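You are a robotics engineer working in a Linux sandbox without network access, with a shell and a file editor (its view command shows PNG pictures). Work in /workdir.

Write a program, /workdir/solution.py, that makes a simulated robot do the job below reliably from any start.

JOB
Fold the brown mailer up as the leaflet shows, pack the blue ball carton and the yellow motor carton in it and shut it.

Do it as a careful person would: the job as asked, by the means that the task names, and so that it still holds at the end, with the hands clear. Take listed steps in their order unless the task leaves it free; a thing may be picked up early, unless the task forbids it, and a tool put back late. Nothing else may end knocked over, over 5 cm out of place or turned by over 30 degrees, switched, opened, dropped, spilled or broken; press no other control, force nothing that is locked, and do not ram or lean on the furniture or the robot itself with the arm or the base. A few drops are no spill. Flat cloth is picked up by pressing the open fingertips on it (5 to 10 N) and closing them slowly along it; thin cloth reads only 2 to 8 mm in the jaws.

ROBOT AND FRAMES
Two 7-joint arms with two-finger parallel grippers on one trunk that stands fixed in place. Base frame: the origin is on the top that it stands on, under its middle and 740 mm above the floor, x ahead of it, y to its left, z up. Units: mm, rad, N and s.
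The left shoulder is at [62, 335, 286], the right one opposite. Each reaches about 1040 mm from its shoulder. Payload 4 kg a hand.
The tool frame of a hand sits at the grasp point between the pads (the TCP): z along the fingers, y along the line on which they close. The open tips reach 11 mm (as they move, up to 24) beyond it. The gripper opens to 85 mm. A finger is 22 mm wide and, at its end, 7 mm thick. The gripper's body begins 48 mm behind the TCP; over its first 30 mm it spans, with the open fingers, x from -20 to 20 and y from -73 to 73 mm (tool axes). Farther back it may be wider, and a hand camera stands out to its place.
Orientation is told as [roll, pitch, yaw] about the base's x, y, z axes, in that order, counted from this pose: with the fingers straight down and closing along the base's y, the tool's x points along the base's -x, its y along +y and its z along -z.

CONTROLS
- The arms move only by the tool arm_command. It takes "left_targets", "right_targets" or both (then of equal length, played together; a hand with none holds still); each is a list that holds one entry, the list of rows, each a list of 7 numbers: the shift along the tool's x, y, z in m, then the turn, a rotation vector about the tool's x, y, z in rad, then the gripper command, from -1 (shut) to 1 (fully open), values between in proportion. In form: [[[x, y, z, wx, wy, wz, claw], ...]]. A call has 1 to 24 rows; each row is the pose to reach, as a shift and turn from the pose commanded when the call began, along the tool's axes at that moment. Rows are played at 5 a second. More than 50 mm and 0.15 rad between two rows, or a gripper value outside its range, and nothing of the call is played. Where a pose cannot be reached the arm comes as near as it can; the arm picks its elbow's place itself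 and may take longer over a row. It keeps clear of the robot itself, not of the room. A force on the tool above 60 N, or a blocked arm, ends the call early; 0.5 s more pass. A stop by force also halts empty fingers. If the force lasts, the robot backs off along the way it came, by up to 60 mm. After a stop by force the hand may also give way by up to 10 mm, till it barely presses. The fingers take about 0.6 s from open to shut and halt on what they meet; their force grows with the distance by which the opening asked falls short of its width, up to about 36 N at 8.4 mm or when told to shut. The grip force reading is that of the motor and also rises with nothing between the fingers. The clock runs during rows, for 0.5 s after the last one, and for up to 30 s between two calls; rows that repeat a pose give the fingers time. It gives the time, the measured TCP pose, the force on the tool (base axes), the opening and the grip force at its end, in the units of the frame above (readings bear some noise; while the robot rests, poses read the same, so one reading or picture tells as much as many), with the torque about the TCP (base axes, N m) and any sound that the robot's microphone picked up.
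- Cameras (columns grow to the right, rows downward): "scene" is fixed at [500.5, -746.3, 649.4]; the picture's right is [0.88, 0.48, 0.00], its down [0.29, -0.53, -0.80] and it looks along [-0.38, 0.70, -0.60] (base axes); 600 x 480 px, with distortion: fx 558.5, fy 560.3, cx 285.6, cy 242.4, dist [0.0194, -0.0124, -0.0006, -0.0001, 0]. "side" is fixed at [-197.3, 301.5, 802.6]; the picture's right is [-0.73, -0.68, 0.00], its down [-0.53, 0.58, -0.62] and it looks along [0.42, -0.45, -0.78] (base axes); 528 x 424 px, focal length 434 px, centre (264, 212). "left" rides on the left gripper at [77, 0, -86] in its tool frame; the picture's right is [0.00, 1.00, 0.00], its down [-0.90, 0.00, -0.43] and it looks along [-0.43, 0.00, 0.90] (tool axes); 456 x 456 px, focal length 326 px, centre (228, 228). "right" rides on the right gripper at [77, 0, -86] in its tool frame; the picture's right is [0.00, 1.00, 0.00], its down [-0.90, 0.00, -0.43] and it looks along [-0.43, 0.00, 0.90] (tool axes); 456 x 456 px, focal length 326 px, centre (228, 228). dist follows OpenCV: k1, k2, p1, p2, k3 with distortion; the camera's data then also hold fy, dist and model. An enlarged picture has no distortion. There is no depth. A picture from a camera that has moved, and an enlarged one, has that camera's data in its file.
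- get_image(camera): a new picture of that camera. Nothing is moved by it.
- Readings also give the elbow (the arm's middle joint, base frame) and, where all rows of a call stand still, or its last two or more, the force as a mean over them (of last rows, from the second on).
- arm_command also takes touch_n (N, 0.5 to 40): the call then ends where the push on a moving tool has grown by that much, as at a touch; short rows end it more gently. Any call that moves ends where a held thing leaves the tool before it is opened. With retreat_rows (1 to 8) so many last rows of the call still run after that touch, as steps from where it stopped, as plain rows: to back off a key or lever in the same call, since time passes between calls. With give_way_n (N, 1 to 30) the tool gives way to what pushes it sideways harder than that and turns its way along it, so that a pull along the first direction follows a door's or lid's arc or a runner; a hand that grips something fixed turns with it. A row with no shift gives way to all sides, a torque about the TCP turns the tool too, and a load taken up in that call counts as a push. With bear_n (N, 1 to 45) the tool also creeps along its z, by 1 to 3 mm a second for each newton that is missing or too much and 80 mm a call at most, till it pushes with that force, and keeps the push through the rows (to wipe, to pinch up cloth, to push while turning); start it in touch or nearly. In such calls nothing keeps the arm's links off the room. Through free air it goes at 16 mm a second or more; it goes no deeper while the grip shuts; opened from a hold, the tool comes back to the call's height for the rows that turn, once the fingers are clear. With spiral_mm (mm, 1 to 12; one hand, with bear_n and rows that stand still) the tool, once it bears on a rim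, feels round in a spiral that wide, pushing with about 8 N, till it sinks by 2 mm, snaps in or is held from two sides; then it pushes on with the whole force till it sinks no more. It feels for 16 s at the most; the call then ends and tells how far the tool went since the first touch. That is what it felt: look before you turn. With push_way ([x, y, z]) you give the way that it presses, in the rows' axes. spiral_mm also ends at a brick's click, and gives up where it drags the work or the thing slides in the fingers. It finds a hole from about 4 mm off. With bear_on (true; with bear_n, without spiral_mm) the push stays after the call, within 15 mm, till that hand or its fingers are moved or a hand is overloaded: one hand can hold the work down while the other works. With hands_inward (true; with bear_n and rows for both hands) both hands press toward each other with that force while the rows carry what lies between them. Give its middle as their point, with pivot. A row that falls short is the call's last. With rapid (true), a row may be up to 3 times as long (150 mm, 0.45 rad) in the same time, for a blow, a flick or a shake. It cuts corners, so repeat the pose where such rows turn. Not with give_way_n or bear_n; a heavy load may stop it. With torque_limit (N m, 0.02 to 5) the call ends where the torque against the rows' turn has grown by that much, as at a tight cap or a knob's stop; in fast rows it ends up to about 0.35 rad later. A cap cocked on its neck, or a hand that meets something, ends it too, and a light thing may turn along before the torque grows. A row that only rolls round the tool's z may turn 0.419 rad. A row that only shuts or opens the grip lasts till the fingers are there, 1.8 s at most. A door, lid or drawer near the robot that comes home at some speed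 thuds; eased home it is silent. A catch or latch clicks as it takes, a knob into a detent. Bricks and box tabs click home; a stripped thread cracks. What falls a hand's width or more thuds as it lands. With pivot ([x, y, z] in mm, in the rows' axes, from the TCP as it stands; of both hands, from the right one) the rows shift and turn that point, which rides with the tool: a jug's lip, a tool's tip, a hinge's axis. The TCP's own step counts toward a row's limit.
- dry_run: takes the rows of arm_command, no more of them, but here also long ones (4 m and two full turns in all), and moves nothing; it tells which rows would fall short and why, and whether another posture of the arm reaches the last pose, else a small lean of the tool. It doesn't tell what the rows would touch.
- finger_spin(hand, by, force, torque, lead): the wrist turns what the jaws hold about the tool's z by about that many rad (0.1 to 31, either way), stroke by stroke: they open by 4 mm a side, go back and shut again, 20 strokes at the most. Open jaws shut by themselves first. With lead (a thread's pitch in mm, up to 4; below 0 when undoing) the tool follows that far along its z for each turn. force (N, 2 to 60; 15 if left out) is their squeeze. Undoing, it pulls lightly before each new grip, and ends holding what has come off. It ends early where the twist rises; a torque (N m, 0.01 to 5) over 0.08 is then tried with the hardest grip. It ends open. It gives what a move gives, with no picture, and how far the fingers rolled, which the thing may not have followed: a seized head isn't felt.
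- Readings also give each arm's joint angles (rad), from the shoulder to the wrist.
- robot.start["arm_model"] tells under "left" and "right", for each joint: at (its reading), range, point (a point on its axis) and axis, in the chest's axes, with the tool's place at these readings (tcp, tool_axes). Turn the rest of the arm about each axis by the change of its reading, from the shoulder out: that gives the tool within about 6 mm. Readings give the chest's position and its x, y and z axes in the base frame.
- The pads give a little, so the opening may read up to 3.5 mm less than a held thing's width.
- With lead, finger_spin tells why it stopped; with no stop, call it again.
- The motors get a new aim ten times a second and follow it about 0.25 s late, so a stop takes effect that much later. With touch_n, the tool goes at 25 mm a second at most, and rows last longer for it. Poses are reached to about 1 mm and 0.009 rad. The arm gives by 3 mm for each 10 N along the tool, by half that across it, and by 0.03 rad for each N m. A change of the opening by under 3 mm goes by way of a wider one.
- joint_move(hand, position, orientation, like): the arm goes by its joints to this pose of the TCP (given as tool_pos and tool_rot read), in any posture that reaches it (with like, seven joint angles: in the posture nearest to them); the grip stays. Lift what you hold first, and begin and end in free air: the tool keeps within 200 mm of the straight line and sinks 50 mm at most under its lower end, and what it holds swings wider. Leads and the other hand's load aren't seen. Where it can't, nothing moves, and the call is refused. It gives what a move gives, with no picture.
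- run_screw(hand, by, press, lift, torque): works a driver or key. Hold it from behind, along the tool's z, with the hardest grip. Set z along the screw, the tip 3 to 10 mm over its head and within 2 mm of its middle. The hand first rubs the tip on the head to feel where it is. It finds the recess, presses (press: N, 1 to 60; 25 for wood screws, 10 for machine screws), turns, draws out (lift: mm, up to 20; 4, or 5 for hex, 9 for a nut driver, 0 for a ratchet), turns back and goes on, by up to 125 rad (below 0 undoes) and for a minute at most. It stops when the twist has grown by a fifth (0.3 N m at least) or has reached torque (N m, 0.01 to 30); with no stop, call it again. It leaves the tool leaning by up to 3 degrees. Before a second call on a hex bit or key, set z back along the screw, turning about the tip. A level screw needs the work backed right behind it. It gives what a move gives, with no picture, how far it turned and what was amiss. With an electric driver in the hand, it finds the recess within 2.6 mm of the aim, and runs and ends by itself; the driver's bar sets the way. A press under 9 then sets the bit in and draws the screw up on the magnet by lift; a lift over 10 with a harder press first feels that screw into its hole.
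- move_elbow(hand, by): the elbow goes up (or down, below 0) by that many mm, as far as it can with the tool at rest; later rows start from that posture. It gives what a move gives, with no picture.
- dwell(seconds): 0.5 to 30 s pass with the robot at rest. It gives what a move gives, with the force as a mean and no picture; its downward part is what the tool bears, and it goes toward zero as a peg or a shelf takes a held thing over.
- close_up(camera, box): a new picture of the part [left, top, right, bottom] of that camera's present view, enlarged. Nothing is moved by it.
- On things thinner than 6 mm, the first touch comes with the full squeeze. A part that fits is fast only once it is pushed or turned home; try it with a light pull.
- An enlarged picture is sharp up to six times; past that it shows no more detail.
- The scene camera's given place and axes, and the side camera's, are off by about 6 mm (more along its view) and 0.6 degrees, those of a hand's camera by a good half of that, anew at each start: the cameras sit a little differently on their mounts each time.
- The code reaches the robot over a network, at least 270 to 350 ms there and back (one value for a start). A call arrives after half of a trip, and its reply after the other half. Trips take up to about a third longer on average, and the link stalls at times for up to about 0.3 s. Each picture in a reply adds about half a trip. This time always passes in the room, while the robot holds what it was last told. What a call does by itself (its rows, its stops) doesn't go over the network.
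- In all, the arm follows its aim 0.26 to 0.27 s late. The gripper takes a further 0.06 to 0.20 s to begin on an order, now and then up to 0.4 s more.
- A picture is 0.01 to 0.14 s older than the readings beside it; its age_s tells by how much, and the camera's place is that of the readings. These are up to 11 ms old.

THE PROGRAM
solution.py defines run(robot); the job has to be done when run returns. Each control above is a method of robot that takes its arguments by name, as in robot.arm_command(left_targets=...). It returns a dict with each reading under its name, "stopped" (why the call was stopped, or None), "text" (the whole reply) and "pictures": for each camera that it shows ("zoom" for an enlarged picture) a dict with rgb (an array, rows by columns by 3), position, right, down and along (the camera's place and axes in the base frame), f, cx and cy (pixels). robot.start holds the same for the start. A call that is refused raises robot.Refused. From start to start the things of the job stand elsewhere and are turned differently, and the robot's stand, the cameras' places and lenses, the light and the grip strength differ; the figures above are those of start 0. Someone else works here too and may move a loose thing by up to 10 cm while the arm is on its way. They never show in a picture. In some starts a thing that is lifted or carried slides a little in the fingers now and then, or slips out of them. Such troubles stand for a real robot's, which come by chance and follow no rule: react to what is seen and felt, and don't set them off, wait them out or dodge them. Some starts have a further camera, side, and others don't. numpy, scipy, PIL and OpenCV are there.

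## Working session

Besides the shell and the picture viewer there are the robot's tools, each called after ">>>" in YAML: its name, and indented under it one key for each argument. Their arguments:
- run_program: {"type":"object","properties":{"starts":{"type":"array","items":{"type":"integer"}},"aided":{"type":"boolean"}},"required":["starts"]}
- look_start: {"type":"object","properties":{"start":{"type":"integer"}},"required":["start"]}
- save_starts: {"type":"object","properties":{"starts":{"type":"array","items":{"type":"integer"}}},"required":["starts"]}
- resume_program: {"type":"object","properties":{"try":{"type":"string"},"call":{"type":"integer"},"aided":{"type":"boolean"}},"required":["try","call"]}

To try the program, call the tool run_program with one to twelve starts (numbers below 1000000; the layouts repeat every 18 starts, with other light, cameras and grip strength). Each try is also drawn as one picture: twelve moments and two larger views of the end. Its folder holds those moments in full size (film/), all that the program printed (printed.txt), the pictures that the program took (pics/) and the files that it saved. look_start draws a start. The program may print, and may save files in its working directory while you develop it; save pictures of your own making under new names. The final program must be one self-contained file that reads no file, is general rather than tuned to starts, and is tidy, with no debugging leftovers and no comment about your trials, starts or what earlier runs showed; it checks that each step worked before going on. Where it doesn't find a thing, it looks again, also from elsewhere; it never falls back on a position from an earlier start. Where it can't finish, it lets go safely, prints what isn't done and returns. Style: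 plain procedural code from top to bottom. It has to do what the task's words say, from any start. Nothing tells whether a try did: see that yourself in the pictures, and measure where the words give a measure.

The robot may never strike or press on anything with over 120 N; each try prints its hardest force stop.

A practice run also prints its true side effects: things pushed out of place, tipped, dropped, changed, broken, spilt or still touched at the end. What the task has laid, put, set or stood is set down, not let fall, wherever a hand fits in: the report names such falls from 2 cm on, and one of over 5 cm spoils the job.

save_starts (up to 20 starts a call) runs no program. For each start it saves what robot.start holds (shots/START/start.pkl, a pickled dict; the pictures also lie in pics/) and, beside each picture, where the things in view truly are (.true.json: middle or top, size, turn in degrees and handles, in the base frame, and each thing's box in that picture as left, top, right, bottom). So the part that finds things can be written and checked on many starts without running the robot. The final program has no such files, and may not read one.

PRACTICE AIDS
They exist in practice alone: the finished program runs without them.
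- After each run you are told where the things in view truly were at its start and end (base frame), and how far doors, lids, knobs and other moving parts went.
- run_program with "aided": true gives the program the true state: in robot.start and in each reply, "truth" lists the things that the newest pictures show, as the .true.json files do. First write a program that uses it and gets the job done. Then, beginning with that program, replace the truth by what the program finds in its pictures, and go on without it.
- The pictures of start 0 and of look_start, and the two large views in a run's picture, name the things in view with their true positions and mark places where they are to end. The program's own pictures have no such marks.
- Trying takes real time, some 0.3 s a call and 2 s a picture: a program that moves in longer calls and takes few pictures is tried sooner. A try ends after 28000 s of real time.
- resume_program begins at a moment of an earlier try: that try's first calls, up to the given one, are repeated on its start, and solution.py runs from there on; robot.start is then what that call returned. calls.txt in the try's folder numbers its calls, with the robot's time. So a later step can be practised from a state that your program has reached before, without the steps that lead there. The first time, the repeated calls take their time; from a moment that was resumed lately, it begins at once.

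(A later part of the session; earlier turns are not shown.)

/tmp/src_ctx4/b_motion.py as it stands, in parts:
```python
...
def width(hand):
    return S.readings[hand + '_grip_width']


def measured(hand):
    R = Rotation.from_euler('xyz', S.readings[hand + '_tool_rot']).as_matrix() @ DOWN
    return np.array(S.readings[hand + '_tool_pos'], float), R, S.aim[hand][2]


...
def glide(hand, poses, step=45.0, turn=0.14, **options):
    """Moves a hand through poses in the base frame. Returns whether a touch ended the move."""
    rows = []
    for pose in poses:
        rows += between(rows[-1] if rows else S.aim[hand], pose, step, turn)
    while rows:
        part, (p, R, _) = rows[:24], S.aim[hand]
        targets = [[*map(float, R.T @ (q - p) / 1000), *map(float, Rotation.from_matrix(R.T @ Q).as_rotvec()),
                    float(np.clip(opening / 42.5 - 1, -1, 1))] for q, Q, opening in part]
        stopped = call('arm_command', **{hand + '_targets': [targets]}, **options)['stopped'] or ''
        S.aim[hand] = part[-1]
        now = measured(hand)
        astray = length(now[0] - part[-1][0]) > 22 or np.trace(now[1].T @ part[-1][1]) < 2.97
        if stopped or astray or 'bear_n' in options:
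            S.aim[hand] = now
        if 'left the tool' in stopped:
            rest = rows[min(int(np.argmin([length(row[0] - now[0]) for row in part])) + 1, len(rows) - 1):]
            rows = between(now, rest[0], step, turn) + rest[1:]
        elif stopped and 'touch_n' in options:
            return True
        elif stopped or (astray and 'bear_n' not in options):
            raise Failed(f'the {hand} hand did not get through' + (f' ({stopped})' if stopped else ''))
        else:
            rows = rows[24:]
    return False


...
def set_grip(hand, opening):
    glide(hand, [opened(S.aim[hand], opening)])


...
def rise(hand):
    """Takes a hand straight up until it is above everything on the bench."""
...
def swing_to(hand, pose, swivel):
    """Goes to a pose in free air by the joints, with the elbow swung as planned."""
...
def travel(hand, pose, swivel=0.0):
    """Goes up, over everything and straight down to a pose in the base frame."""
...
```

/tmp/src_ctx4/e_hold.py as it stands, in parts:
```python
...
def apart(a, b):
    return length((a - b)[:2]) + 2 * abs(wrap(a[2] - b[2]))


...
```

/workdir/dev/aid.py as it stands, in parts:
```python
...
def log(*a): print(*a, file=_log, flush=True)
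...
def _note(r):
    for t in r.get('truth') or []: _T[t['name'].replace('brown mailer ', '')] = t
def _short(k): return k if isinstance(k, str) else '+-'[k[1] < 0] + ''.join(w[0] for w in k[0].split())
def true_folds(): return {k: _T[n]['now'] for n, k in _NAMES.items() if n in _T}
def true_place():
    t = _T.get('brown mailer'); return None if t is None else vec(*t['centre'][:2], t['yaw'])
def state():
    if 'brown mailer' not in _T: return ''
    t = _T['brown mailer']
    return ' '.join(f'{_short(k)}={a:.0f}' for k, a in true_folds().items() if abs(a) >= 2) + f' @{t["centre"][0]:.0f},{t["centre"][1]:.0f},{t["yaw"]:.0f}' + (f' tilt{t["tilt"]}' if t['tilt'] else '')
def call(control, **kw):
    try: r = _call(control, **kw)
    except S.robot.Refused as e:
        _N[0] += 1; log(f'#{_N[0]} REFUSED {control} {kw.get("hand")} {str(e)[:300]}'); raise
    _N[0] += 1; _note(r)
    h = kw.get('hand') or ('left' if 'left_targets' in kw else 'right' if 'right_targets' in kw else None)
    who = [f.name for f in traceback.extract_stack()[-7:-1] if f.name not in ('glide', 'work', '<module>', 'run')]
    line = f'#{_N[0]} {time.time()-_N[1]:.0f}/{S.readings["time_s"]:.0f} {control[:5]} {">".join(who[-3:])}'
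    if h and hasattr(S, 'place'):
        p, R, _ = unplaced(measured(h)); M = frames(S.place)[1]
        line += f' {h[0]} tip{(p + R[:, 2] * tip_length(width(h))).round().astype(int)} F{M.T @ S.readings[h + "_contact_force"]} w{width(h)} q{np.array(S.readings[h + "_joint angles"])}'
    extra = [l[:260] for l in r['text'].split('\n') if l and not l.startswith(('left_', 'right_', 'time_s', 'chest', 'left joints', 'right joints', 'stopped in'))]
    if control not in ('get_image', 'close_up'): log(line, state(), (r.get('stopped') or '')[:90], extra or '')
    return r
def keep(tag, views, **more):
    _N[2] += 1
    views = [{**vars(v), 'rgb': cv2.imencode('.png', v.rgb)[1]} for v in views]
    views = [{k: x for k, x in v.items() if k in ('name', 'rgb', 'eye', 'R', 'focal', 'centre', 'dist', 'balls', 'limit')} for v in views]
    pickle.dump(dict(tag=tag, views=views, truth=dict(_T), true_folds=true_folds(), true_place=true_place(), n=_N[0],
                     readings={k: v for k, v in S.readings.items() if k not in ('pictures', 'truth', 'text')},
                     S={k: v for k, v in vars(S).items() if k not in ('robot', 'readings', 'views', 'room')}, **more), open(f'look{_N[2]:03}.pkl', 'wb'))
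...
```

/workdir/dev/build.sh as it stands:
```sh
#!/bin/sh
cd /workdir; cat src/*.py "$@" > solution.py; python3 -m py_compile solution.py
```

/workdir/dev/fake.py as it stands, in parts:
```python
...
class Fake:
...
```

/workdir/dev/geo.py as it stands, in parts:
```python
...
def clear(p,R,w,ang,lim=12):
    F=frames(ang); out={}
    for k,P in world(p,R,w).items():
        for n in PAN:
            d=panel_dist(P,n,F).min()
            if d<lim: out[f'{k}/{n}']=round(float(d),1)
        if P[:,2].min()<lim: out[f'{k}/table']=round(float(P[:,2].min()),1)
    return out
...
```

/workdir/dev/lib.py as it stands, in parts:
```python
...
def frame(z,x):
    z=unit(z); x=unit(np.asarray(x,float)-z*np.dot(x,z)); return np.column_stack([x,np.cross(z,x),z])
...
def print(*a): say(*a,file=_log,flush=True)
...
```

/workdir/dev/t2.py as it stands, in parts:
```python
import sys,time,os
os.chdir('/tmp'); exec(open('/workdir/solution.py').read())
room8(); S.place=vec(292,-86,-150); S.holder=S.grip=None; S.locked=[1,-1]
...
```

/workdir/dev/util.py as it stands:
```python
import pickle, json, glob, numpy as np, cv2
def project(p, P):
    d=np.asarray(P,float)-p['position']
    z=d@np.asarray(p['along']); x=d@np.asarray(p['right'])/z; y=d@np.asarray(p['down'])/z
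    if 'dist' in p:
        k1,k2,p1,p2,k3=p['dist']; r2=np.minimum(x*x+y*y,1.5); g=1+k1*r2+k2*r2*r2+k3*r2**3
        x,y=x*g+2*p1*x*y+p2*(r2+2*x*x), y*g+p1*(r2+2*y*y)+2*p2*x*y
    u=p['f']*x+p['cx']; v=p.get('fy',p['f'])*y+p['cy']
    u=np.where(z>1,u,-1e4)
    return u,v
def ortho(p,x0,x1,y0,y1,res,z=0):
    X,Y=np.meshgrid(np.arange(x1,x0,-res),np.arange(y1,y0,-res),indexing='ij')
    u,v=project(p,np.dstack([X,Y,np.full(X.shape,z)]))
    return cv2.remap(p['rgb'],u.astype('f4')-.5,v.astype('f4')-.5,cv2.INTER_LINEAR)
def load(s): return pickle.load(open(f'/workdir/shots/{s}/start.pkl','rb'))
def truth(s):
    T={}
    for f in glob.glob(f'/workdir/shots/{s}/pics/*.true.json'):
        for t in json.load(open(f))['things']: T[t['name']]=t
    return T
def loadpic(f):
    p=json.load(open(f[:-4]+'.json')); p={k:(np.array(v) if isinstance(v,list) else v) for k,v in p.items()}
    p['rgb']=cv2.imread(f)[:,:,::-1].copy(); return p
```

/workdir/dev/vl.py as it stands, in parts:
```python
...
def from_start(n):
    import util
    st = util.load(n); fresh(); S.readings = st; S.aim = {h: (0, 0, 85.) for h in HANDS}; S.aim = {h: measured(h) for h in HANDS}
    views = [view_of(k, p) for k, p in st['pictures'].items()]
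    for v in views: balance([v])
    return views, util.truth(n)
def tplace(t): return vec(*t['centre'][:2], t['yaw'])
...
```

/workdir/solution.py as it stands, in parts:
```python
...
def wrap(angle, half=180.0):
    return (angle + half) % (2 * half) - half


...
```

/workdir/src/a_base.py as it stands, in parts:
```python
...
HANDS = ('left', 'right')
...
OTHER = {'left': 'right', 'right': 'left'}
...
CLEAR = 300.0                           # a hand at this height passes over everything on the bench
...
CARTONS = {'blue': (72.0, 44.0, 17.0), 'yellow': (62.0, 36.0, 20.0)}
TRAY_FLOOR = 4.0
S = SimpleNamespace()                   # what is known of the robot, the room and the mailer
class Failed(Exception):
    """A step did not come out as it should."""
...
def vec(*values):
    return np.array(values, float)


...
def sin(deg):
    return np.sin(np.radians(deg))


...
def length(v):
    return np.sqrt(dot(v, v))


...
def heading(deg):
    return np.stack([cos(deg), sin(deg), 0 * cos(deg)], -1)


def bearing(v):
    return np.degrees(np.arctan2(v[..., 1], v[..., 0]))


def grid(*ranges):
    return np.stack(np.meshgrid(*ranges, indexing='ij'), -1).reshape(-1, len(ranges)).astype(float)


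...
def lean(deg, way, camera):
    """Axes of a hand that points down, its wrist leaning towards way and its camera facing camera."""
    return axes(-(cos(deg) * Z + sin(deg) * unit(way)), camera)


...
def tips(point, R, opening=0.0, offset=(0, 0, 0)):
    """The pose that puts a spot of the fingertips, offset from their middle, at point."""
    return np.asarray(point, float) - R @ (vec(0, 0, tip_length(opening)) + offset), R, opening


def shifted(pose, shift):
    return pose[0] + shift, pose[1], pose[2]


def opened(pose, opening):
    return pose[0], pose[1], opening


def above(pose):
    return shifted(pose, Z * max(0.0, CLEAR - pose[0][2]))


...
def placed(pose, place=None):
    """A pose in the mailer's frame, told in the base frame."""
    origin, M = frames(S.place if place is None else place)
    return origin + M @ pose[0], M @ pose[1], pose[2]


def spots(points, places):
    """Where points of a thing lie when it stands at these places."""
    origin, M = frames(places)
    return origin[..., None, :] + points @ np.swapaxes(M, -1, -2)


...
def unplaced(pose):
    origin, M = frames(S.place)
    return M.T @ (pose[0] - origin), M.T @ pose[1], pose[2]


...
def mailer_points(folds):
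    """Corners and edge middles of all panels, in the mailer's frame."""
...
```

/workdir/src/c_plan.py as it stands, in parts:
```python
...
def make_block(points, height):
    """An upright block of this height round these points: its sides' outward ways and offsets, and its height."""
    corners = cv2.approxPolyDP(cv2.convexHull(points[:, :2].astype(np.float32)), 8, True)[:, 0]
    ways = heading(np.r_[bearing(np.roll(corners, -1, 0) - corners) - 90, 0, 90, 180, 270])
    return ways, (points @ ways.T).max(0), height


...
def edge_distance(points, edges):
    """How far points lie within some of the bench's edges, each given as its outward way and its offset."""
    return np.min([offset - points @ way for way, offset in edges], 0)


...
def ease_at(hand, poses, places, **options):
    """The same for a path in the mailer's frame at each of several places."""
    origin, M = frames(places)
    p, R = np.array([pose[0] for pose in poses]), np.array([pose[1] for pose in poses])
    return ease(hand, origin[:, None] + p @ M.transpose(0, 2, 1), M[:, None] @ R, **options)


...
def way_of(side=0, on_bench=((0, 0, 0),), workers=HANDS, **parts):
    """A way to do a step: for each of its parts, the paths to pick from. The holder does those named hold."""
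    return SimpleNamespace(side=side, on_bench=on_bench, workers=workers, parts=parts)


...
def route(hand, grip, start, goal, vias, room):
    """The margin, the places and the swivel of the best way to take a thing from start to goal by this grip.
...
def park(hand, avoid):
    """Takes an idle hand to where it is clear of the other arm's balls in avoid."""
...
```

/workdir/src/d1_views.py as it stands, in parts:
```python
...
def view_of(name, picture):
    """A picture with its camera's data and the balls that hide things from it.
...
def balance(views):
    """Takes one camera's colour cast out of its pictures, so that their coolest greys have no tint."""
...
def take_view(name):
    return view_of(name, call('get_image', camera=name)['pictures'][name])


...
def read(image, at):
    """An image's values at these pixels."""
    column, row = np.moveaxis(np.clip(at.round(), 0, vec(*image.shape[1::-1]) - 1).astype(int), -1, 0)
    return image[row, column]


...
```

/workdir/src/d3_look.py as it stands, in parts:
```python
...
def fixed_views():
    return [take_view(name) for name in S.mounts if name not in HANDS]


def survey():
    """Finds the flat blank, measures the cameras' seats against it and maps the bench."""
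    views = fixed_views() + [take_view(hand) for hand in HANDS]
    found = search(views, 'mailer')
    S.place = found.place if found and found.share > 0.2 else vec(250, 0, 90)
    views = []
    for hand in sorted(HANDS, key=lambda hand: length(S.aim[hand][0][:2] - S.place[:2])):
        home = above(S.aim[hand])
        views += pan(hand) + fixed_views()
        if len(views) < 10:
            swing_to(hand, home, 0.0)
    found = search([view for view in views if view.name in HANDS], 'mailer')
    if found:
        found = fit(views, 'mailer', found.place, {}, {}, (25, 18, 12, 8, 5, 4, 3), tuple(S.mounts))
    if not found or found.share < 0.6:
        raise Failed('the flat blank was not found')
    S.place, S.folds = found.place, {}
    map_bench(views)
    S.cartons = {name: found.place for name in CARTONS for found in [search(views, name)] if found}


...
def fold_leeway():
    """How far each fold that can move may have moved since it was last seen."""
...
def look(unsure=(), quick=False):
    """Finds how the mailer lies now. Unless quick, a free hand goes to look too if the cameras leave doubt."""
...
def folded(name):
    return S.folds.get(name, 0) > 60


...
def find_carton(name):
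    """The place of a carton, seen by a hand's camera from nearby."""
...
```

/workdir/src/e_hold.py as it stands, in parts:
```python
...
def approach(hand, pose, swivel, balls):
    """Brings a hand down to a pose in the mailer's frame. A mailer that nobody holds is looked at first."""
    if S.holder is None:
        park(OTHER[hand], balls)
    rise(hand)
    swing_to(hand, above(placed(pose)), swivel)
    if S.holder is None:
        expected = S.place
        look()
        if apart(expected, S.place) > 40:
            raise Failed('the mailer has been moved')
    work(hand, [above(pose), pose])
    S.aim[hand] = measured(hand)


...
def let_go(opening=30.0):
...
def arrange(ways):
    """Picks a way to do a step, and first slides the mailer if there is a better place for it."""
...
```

```bash
cd /workdir; python3 - <<'E'
p='src/d3_look.py'; s=open(p).read()
s=s.replace("""    views = []
    for hand in sorted(HANDS, key=lambda hand: length(S.aim[hand][0][:2] - S.place[:2])):
        home = above(S.aim[hand])
        views += pan(hand) + fixed_views()
        if len(views) < 10:
            swing_to(hand, home, 0.0)
""","""    first = min(HANDS, key=lambda hand: length(S.aim[hand][0][:2] - S.place[:2]))
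    home = above(S.aim[first])
    views = pan(first) + fixed_views()
    swing_to(first, home, 0.0)
    views += pan(OTHER[first]) + fixed_views()
""")
open(p,'w').write(s)
p='src/e_hold.py'; s=open(p).read()
s=s.replace("""        look()
        if apart(expected, S.place) > 40:""","""        look(quick=True)
        if apart(expected, S.place) > 15:""")
open(p,'w').write(s)
p='src/b_motion.py'; s=open(p).read()
s=s.replace("""        if 'left the tool' in stopped:
""","""        if 'left the tool' in stopped and hand != S.carrier:
""").replace("elif stopped and 'touch_n' in options:","elif stopped and 'touch_n' in options and 'left the tool' not in stopped:")
open(p,'w').write(s)
E
cat > src/g_pack.py <<'E'


# ---------------------------------------------------------------- the cartons

LEANS = ((12, 1), (26, 1), (26, -1))    # tilts and camera sides with which a hand stays clear of the open lid
CARRY = 90.0


def carton_grip(name, tilt, camera, lift=0.0):
    """A grip across a carton, in its own frame, with the wrist leaning along its length."""
    _, wide, high = CARTONS[name]
    point = vec(-10 * sin(tilt), 0, TRAY_FLOOR + lift + high - 12.5 + 11 * sin(tilt))
    p, R, _ = tips(point, lean(tilt, U, camera * U), wide)
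    return p, R, wide - 10


def in_mailer(place):
    """A carton's middle in the mailer's frame."""
    return unplaced((place * vec(1, 1, 0), np.eye(3), 0))[0]


def is_packed(name):
    return name in S.cartons and (np.abs(in_mailer(S.cartons[name])[:2]) < (72, 40)).all()


def berth(name):
    """The place for a carton in the mailer's frame: the yellow one goes beside the blue one, or else on it."""
    if name == 'blue':
        return vec(-26, 4, -90)
    u = in_mailer(S.cartons['blue'])[0]
    return vec(next(spot for spot in (u + 56, u - 56, u) if abs(spot) < 45 or spot == u), 4, -90)


def picks(name, place, leans):
    """The ways to pick a carton up at a place, the easiest first."""
    found = []
    for hand, (tilt, camera), flip in product(HANDS, leans, (0, 180)):
        path = [above(carton_grip(name, tilt, camera)), carton_grip(name, tilt, camera, 50)]
        (margin,), (swivel,), (balls,) = ease_at(hand, path, [place + flip * Z], swivels=(0, -20, 20, -45, 45, -70, 70))
        found.append(SimpleNamespace(hand=hand, lean=(tilt, camera), place=place + flip * Z, margin=margin,
                                     swivel=swivel, balls=balls))
    return sorted(found, key=lambda pick: -pick.margin)


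def check_carton(name, hand):
    if abs(width(hand) - CARTONS[name][1] + 1.5) > 5:
        raise Failed(f'the {name} carton is not in the fingers')


def pick_up(name, pick):
    """Looks at a carton once more from just above it, grips it and lifts it."""
    hand, grip, wide = pick.hand, carton_grip(name, *pick.lean), CARTONS[name][1]
    park(OTHER[hand], pick.balls)
    travel(hand, placed(opened(shifted(grip, 130 * Z), wide + 20), pick.place), pick.swivel)
    found = fit([take_view(hand)], name, pick.place, {}, {}, (12, 8, 5, 4))
    if found.share < 0.4 or apart(found.place, pick.place) > 25:
        raise Failed(f'the {name} carton has been moved')
    pick.place = found.place
    low = placed(grip, pick.place)
    glide(hand, [opened(shifted(low, 30 * Z), wide + 20)], step=25)
    if glide(hand, [opened(low, wide + 20)], step=4, touch_n=6) and measured(hand)[0][2] > low[0][2] + 5:
        raise Failed(f'the fingers came down on something beside the {name} carton')
    glide(hand, [opened(S.aim[hand], wide + 4)] + [opened(S.aim[hand], grip[2])] * 3)
    check_carton(name, hand)
    S.carrier = hand
    glide(hand, [shifted(low, 10 * Z), shifted(low, CARRY * Z)], step=15)
    check_carton(name, hand)


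def carry(name, pick, start, goal):
    """Carries a carton low over the bench and round the lid, or high over everything if there is no such way."""
    hand, grip = pick.hand, carton_grip(name, *pick.lean, CARRY)
    points = spots(mailer_points(S.folds), S.place)
    S.blocks['lid'] = make_block(points[points[:, 2] > 70], 225)
    vias = grid(range(-200, 601, 50), range(-600, 601, 50), [0])
    margin, places, swivel = route(hand, grip, start, goal, vias, lambda places: edge_distance(places * vec(1, 1, 0), S.edges) - 20)
    del S.blocks['lid']
    park(OTHER[hand], ease_at(hand, [grip], places, swivels=(swivel,))[2][:, 0])
    if margin > 0:
        glide(hand, [placed(grip, place) for place in places[1:]], step=30, turn=0.12)
    else:
        travel(hand, placed(grip, goal), ease_at(hand, [above(grip), grip], [goal], swivels=(0, -20, 20, -45, 45))[1][0])
    check_carton(name, hand)


def set_down(name, pick, place, most):
    """Lowers a carton until it rests, and lets go unless that is more than most mm above the bench."""
    hand, low = pick.hand, placed(carton_grip(name, *pick.lean), place)
    glide(hand, [shifted(low, (CARRY - 10) * Z)], step=15)
    if not glide(hand, [shifted(low, -10 * Z)], step=4, touch_n=5) or measured(hand)[0][2] > low[0][2] + most:
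        glide(hand, [shifted(low, CARRY * Z)], step=15)
        raise Failed(f'the {name} carton did not come to rest where it should')
    rest = opened(S.aim[hand], CARTONS[name][1] + 7)
    S.carrier, S.cartons[name] = None, place
    glide(hand, [rest] * 3)
    glide(hand, [shifted(rest, 20 * Z), shifted(rest, 160 * Z)], step=20)


def move_carton(name, pick, goal):
    """Takes a carton to the place that goal() tells. If that fails with the carton in hand, it is taken back."""
    pick_up(name, pick)
    try:
        carry(name, pick, pick.place, goal())
        look(quick=True)
        set_down(name, pick, goal(), 25)
    except Failed:
        if S.carrier and width(pick.hand) > CARTONS[name][1] - 7:
            p, R, _ = S.aim[pick.hand]
            carry(name, pick, vec(p[0], p[1], bearing(R[:, 0] * pick.lean[1])), pick.place)
            set_down(name, pick, pick.place, 60)
        raise


def pack(name):
    """Puts a carton in the open mailer and checks that it lies there."""
    def goal():
        return spots(berth(name)[None] * vec(1, 1, 0), S.place)[0] + (S.place[2] + berth(name)[2]) * Z

    place = find_carton(name)
    if is_packed(name):
        return
    options = picks(name, place, LEANS)
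    options = [pick for pick in options if pick.margin > max(min(options[0].margin - 10, 15), -15)]
    if not options:
        raise Failed(f'no hand reaches the {name} carton')
    plan = arrange([way_of(workers=(pick.hand,), work={k: [placed(carton_grip(name, *pick.lean), berth(name))]})
                    for k, pick in enumerate(options)])
    let_go()
    move_carton(name, options[plan.key['work']], goal)
    find_carton(name)
    if not is_packed(name):
        raise Failed(f'the {name} carton is not in the mailer')
E
cat > src/h_run.py <<'E'


# ---------------------------------------------------------------- the job

def back_off():
    """Lets go and takes both hands up, each first back along its fingers, the holding one last."""
    for hand in sorted(HANDS, key=lambda hand: hand == S.holder):
        S.aim[hand] = p, R, opening = measured(hand)
        if p[2] < CLEAR - 30:
            try:
                if width(hand) > max(opening, 0) + 0.8:
                    set_grip(hand, width(hand) + 16)
                glide(hand, [shifted(S.aim[hand], -50 * R[:, 2])], step=12)
                rise(hand)
            except (Failed, S.robot.Refused) as trouble:
                print(f'The {hand} hand could not back off: {trouble}')
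    S.holder = S.grip = S.carrier = None


def persist(step, *arguments):
    """Does a step. After a failure it lets go, looks again and starts the step anew, a few times at most."""
    for attempts_left in range(4, -1, -1):
        try:
            if attempts_left < 4 and step is not survey:
                look([name for name in fold_leeway() if name not in ('lid', 'flap') or folded(('wing', 1))])
            return step(*arguments)
        except (Failed, S.robot.Refused) as trouble:
            back_off()
            if not attempts_left:
                raise Failed(trouble)
            print(f'Trying again, since {trouble}.')


def begin(robot):
    S.robot, S.readings, S.clicks = robot, dict(robot.start), 0
    S.holder = S.grip = S.carrier = None
    S.folds, S.locked, S.cartons, S.blocks, S.walls = {}, [], {}, {}, [(Z, 5000.0)]
    S.aim = {hand: (None, None, min(width(hand), 85.0)) for hand in HANDS}
    S.aim = {hand: measured(hand) for hand in HANDS}
    S.mounts = {name: np.zeros(len(MOUNT_LEEWAY)) for name in robot.start['pictures']}
    S.casts = {name: np.zeros(2, np.float32) for name in S.mounts}
    for name, picture in robot.start['pictures'].items():
        balance([view_of(name, picture)])


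JOB = (('finding the blank', survey), ('raising the front wall', raise_front), ('raising the back wall', raise_back),
       ('folding in the first two ears', fold_ears), ('folding in the other two ears', fold_ears),
       ('locking the first side wall', roll_side), ('locking the other side wall', roll_side),
       ('packing the blue carton', pack, 'blue'), ('packing the yellow carton', pack, 'yellow'),
       ('folding the first wing', fold_wing), ('folding the other wing', fold_wing), ('shutting the lid', shut_lid))


def run(robot):
    begin(robot)
    for done, (_, step, *arguments) in enumerate(JOB):
        try:
            persist(step, *arguments)
        except Failed as trouble:
            print(f'Stopped, since {trouble}. Not done: ' + ', '.join(entry[0] for entry in JOB[done:]) + '.')
            return
    print('The mailer is folded, packed and shut.')
E
cat > /tmp/v7.py <<'E'
exec(open('/workdir/dev/vl.py').read())
for n in range(18):
    views,T=from_start(n); S.blocks={}; ty=tplace(T['blue ball carton'])
    S.walls=[(V*np.sign(ty[1]),abs(ty[1])+260)] if n not in (4,6,13) else [(heading(45),640)]
    out=f'{n}'
    for k,name in (('blue','blue ball carton'),('yellow','yellow motor carton')):
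        P=picks(k,tplace(T[name]),LEANS); out+=f' | {tplace(T[name])} '+' '.join(f'{p.hand[0]}{p.lean}{p.margin:.0f}/{p.swivel:.0f}' for p in P[:3])
    print(out)
E
python3 /tmp/v7.py
```

```text
0 | [104. 119.   3.] r(12, 1)45/0 r(26, 1)45/0 r(26, -1)45/0 | [ 94. 195.  12.] r(26, 1)31/0 r(26, -1)31/0 r(12, 1)24/0
1 | [267. 330. 109.] l(26, 1)45/0 r(26, 1)45/0 r(26, -1)45/0 | [197. 299. 119.] r(26, 1)45/0 r(12, 1)38/0 r(26, -1)27/0
2 | [136. 632. 135.] l(12, 1)45/0 l(12, 1)45/0 l(26, 1)45/0 | [ 87. 574. 145.] l(12, 1)45/0 l(26, 1)45/0 l(26, -1)17/0
3 | [243. 179. -34.] r(12, 1)45/0 r(26, 1)45/0 r(26, -1)45/0 | [279. 245. -24.] r(26, 1)41/0 r(26, -1)41/0 l(12, 1)41/-20
4 | [ 403.  282. -122.] l(12, 1)45/0 l(26, 1)45/0 l(26, -1)45/0 | [ 471.  247. -112.] l(12, 1)45/0 l(26, 1)45/0 l(26, -1)45/0
5 | [182. 597. 117.] l(12, 1)45/0 l(26, 1)45/0 l(26, -1)41/20 | [118. 557. 126.] l(12, 1)45/0 l(26, 1)45/0 l(26, -1)34/20
6 | [457. 121. -57.] l(12, 1)45/0 l(12, 1)45/0 l(26, 1)45/0 | [517. 168. -48.] l(12, 1)45/0 l(26, 1)45/0 l(26, -1)45/0
7 | [170. 616. 146.] l(12, 1)45/0 l(12, 1)45/0 l(26, 1)45/0 | [133. 550. 155.] l(26, 1)45/0 l(12, 1)23/0 l(26, 1)23/0
8 | [ 82. 139.  67.] r(12, 1)9/20 r(12, 1)4/20 l(12, 1)-3/-70 | [  9. 162.  77.] l(12, 1)-1/70 r(12, 1)-4/70 r(12, 1)-25/20
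9 | [  97.  605. -146.] l(12, 1)45/0 l(26, 1)45/0 l(26, -1)41/-20 | [ 144.  546. -137.] l(12, 1)45/0 l(26, 1)45/0 l(26, -1)36/-45
10 | [192. 583. 113.] l(12, 1)45/0 l(26, 1)45/0 l(26, -1)41/20 | [125. 547. 123.] l(12, 1)45/0 l(26, 1)45/0 l(26, -1)33/20
11 | [ 133. -586. -108.] r(12, 1)45/0 r(26, 1)45/0 r(26, -1)41/20 | [ 207. -604.  -98.] r(12, 1)45/0 r(26, 1)37/0 r(12, 1)34/0
12 | [ 226.  159. -128.] r(12, 1)45/0 r(26, -1)45/0 r(26, 1)42/0 | [ 290.  117. -119.] r(12, 1)45/0 r(26, -1)45/0 l(26, 1)36/-45
13 | [429. 180. 121.] l(12, 1)45/0 l(12, 1)45/0 l(26, 1)45/0 | [367. 135. 130.] l(12, 1)45/0 l(26, 1)45/0 r(12, 1)45/0
14 | [115. 135.  -2.] r(12, 1)45/0 r(26, 1)45/0 r(26, -1)45/0 | [112. 211.   7.] r(26, 1)31/0 r(26, -1)22/0 r(12, 1)21/0
15 | [ 262. -527.    5.] r(12, 1)45/0 r(26, 1)45/0 r(26, -1)41/-20 | [ 249. -452.   14.] r(12, 1)45/0 r(26, 1)45/0 r(26, -1)41/-20
16 | [226. 251. -78.] r(26, 1)45/0 r(26, -1)45/0 l(26, 1)41/-20 | [299. 273. -68.] l(26, 1)45/0 r(12, 1)45/0 r(26, 1)45/0
17 | [191. 200. -11.] r(12, 1)45/0 r(26, 1)45/0 r(26, -1)45/0 | [199. 275.  -2.] l(26, 1)41/-20 l(26, -1)28/-45 r(12, 1)19/0
```

```bash
cd /workdir; df -h . | tail -1; du -sh runs; python3 - <<'E'
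p='dev/aid.py'; s=open(p).read()
s=s[:s.index("def begin(robot):")]
s=s.replace("('name', 'rgb', 'eye', 'R', 'focal', 'centre', 'dist', 'balls', 'limit')","('name', 'rgb', 'eye', 'R', 'focal', 'centre', 'dist', 'balls')")
s=s.replace("if f.name not in ('glide', 'work', '<module>', 'run')","if f.name not in ('glide', 'work', '<module>', 'run', 'persist', '_persist')")
s+='''def report(tag): print(f'#{_N[0]} t{S.readings["time_s"]:.0f} {tag}', end='; '); log('==', tag, f'rt={time.time()-_N[1]:.0f}', state())
_begin, _persist, _match, _look, _map, _find, _search, _back_off = begin, persist, match_mailer, look, map_bench, find_carton, search, back_off
CHEAT = True
def begin(robot): _note(robot.start); _begin(robot)
def persist(step, *a):
    try: _persist(step, *a)
    except Failed: raise
    except Exception:
        log(traceback.format_exc()); raise
    report(step.__name__)
def back_off():
    log('!! back_off', repr(sys.exc_info()[1])); _back_off()
def _errors(place, folds):
    tf = true_folds(); bad = {_short(k): f'{folds.get(k, 0):.0f}/{a:.0f}' for k, a in tf.items() if abs(folds.get(k, 0) - a) > 6}
    return wrap(place - true_place()), bad
def match_mailer(views, unsure):
    t = time.time(); keep(traceback.extract_stack()[-4].name, views, unsure=list(unsure)); r = _match(views, unsure)
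    log(f'  look{_N[2]:03} {[v.name[:2] for v in views]} {r.good}/{r.count} doubt {r.doubt:.1f} {time.time()-t:.1f}s', *(_errors(r.place, r.folds) if _T else ()))
    return r
def look(unsure=(), quick=False):
    try: _look(unsure, quick)
    except Failed:
        if not (_T and CHEAT): raise
        log('  MISS failed'); print('MISS', end='; '); S.place = true_place(); S.folds.update(true_folds())
    if _T and CHEAT:
        e, _ = _errors(S.place, S.folds); tf = true_folds()
        if apart(e, 0 * e) > 7 or any(abs(S.folds.get(k, 0) - tf.get(k, 0)) > 20 for k in unsure if k in tf):
            log('  MISS', e); print('MISS', end='; '); S.place = true_place(); S.folds.update(tf)
def map_bench(views):
    keep('survey', views); _map(views)
    log('  room', [(round(float(bearing(w))), round(float(o))) for w, o in S.edges], len(S.walls), [(b[2], b[1][-4:].round()) for b in S.blocks.values()], _errors(S.place, {}) if _T else S.place)
    log('  mounts', {k: v.round(1).tolist() for k, v in S.mounts.items()})
_CN = {'blue': 'blue ball carton', 'yellow': 'yellow motor carton'}
def search(views, kind):
    r = _search(views, kind)
    if kind in _CN and len(views) < 12: keep('carton', views, kind=kind)
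    t = _T.get(_CN.get(kind, 'brown mailer'))
    log(f'  search {kind} look{_N[2]:03}', len(views), r and f'{r.place} {r.good}/{r.count} doubt {r.doubt:.1f}', t and (t['centre'], t['yaw'], t['tilt']))
    return r
'''
open(p,'w').write(s)
E
cat > dev/t3.py <<'E'
"""Offline dry run of the planning: true places stand in for vision."""
import sys,time,os; sys.path.insert(0,'/workdir/dev')
import fake
os.chdir('/tmp'); exec(open('/workdir/solution.py').read())
import util
def survey():
    S.place=true_place(); S.folds={}; ty=vec(*_T['blue ball carton']['centre'])
    for h in HANDS: pan(h)
    front={4:-45,6:-45,13:-45,11:180,15:180}.get(LAYOUT,0)
    off={0:362,1:380,2:363,3:375,4:330,5:365,6:373,7:355,8:360,9:320,10:405,11:130,12:360,13:350,14:365,15:130,16:420,17:410}[LAYOUT]
    w=heading(front+vec(0,90,180,270)); o=ty@w[1]+260
    S.edges=list(zip(w,[off,o,800-off,1260-o])); S.walls=S.edges[1:3]
    S.cartons={k:vec(*_T[n]['centre'][:2],_T[n]['yaw']) for k,n in _CN.items()}
    S.blocks={0:make_block(spots(grid((-65,65),(-85,85),[0]),(S.cartons['blue']+S.cartons['yellow'])/2),25)}
    if LAYOUT==11: S.blocks[1]=make_block(np.array([(290,150,0),(400,-265,0),(660,-330,0),(660,190,0)],float),270)
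    elif LAYOUT==15: S.blocks[1]=make_block(np.array([(345,90,0),(345,-340,0),(660,-400,0),(660,150,0)],float),270)
    else: S.blocks[1]=make_block(spots(grid((-210,210),(0,250),[0]),vec(*(S.place[:2]+(off-S.place[:2]@w[0,:2]-450)*w[0,:2]),front+90)),270)
def look(unsure=(),quick=False): pass
def find_carton(name): return S.cartons[name]
def fit(views,kind,place,*a): return SimpleNamespace(share=1,place=place)
def check_carton(*a): pass
_lock=lock_side
def lock_side(*a): _lock(*a); S.clicks+=2
_sd=set_down
def set_down(name,pick,place,most): S.carrier,S.cartons[name]=None,place; rise(pick.hand)
_arr=arrange
def arrange(ways):
    a=S.place; p=_arr(ways); print(f'[{p.margin:.0f}'+(f' @{S.place[0]:.0f},{S.place[1]:.0f},{wrap(S.place[2]):.0f}' if a is not S.place else '')+']',end=''); return p
def report(tag): print(tag[:7],end=' ')
JOB=(('s',survey),)+JOB[1:]
for LAYOUT in map(int,sys.argv[1:]):
    _T.clear(); _N[1]=time.time(); print(LAYOUT,end=' '); f=fake.Fake(LAYOUT,globals()); run(f); print('   ',round(f.t),round(time.time()-_N[1]))
E
sh dev/build.sh dev/aid.py; python3 dev/t3.py 0 1 2 4 6 8 9 13 2>&1 | cut -c1-600
```

```text
/dev/vda        252G  1.7G   80G   3% /
229M	runs
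0 survey [39]raise_f [38 @240,-260,-45]raise_b [41 @270,-260,-60]fold_ea [45 @270,-260,105]fold_ea [45 @300,-290,120]roll_si [34 @300,-290,75]roll_si [45]pack [45]pack [36]fold_wi [36 @300,-290,60]fold_wi [41 @330,-290,0]shut_li The mailer is folded, packed and shut.
    719 9
1 survey [45]raise_f [41 @240,-80,-45]raise_b [36]fold_ea [35 @240,-20,-150]fold_ea [36 @300,70,-120]roll_si [38 @300,70,30]roll_si [45]pack [45]pack [43]fold_wi [45 @300,70,120]fold_wi [45 @330,70,165]shut_li The mailer is folded, packed and shut.
    674 9
2 survey [24]raise_f [36 @240,190,-45]raise_b [45 @240,190,30]fold_ea [41 @240,190,-135]fold_ea [41 @300,130,-120]roll_si [41 @300,310,-105]roll_si [45 @300,310,-180]pack [37 @330,340,-180]pack [44 @330,340,105]fold_wi [30]fold_wi [41 @330,340,165]shut_li The mailer is folded, packed and shut.
    766 11
4 survey [30]raise_f [45 @210,-50,-150]raise_b [37 @210,-50,165]fold_ea [35 @240,-50,-45]fold_ea [41 @270,-80,-60]roll_si [38 @270,-80,150]roll_si [45]pack [45]pack [45]fold_wi [45 @270,-80,60]fold_wi [36 @330,-80,15]shut_li The mailer is folded, packed and shut.
    713 10
6 survey [-7]raise_f [41 @210,-170,-120]raise_b [39 @210,-170,165]fold_ea [41 @240,-170,-45]fold_ea [35 @270,-170,-45]roll_si [45 @270,-170,150]roll_si [45]pack [45]pack [29]fold_wi [45 @270,-170,60]fold_wi [45 @270,-170,165]shut_li The mailer is folded, packed and shut.
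    716 10
8 survey [10]raise_f [36 @240,-200,-135]raise_b [43 @240,-200,150]fold_ea [41 @240,-200,-45]fold_ea [35 @270,-170,-45]roll_si [41 @300,-170,105]roll_si [45]pack [45]pack [45]fold_wi [41 @300,-170,45]fold_wi [39 @300,-170,165]shut_li The mailer is folded, packed and shut.
    744 9
9 survey [-8]raise_f [41 @180,160,-45]raise_b [36 @180,160,30]fold_ea [35 @270,10,120]fold_ea [41 @270,-110,150]roll_si [35 @270,40,75]roll_si [45]pack [45]pack [45 @270,40,60]fold_wi [45 @270,40,120]fold_wi [41 @270,-140,-180]shut_li The mailer is folded, packed and shut.
    780 10
13 survey [4]raise_f [40 @180,-170,-135]raise_b [41 @180,-170,150]fold_ea [41 @240,-170,-45]fold_ea [35 @270,-170,-45]roll_si [35 @270,-170,120]roll_si [45]pack [45]pack [33]fold_wi [45 @270,-170,60]fold_wi [41 @270,-140,-180]shut_li The mailer is folded, packed and shut.
    734 9
```

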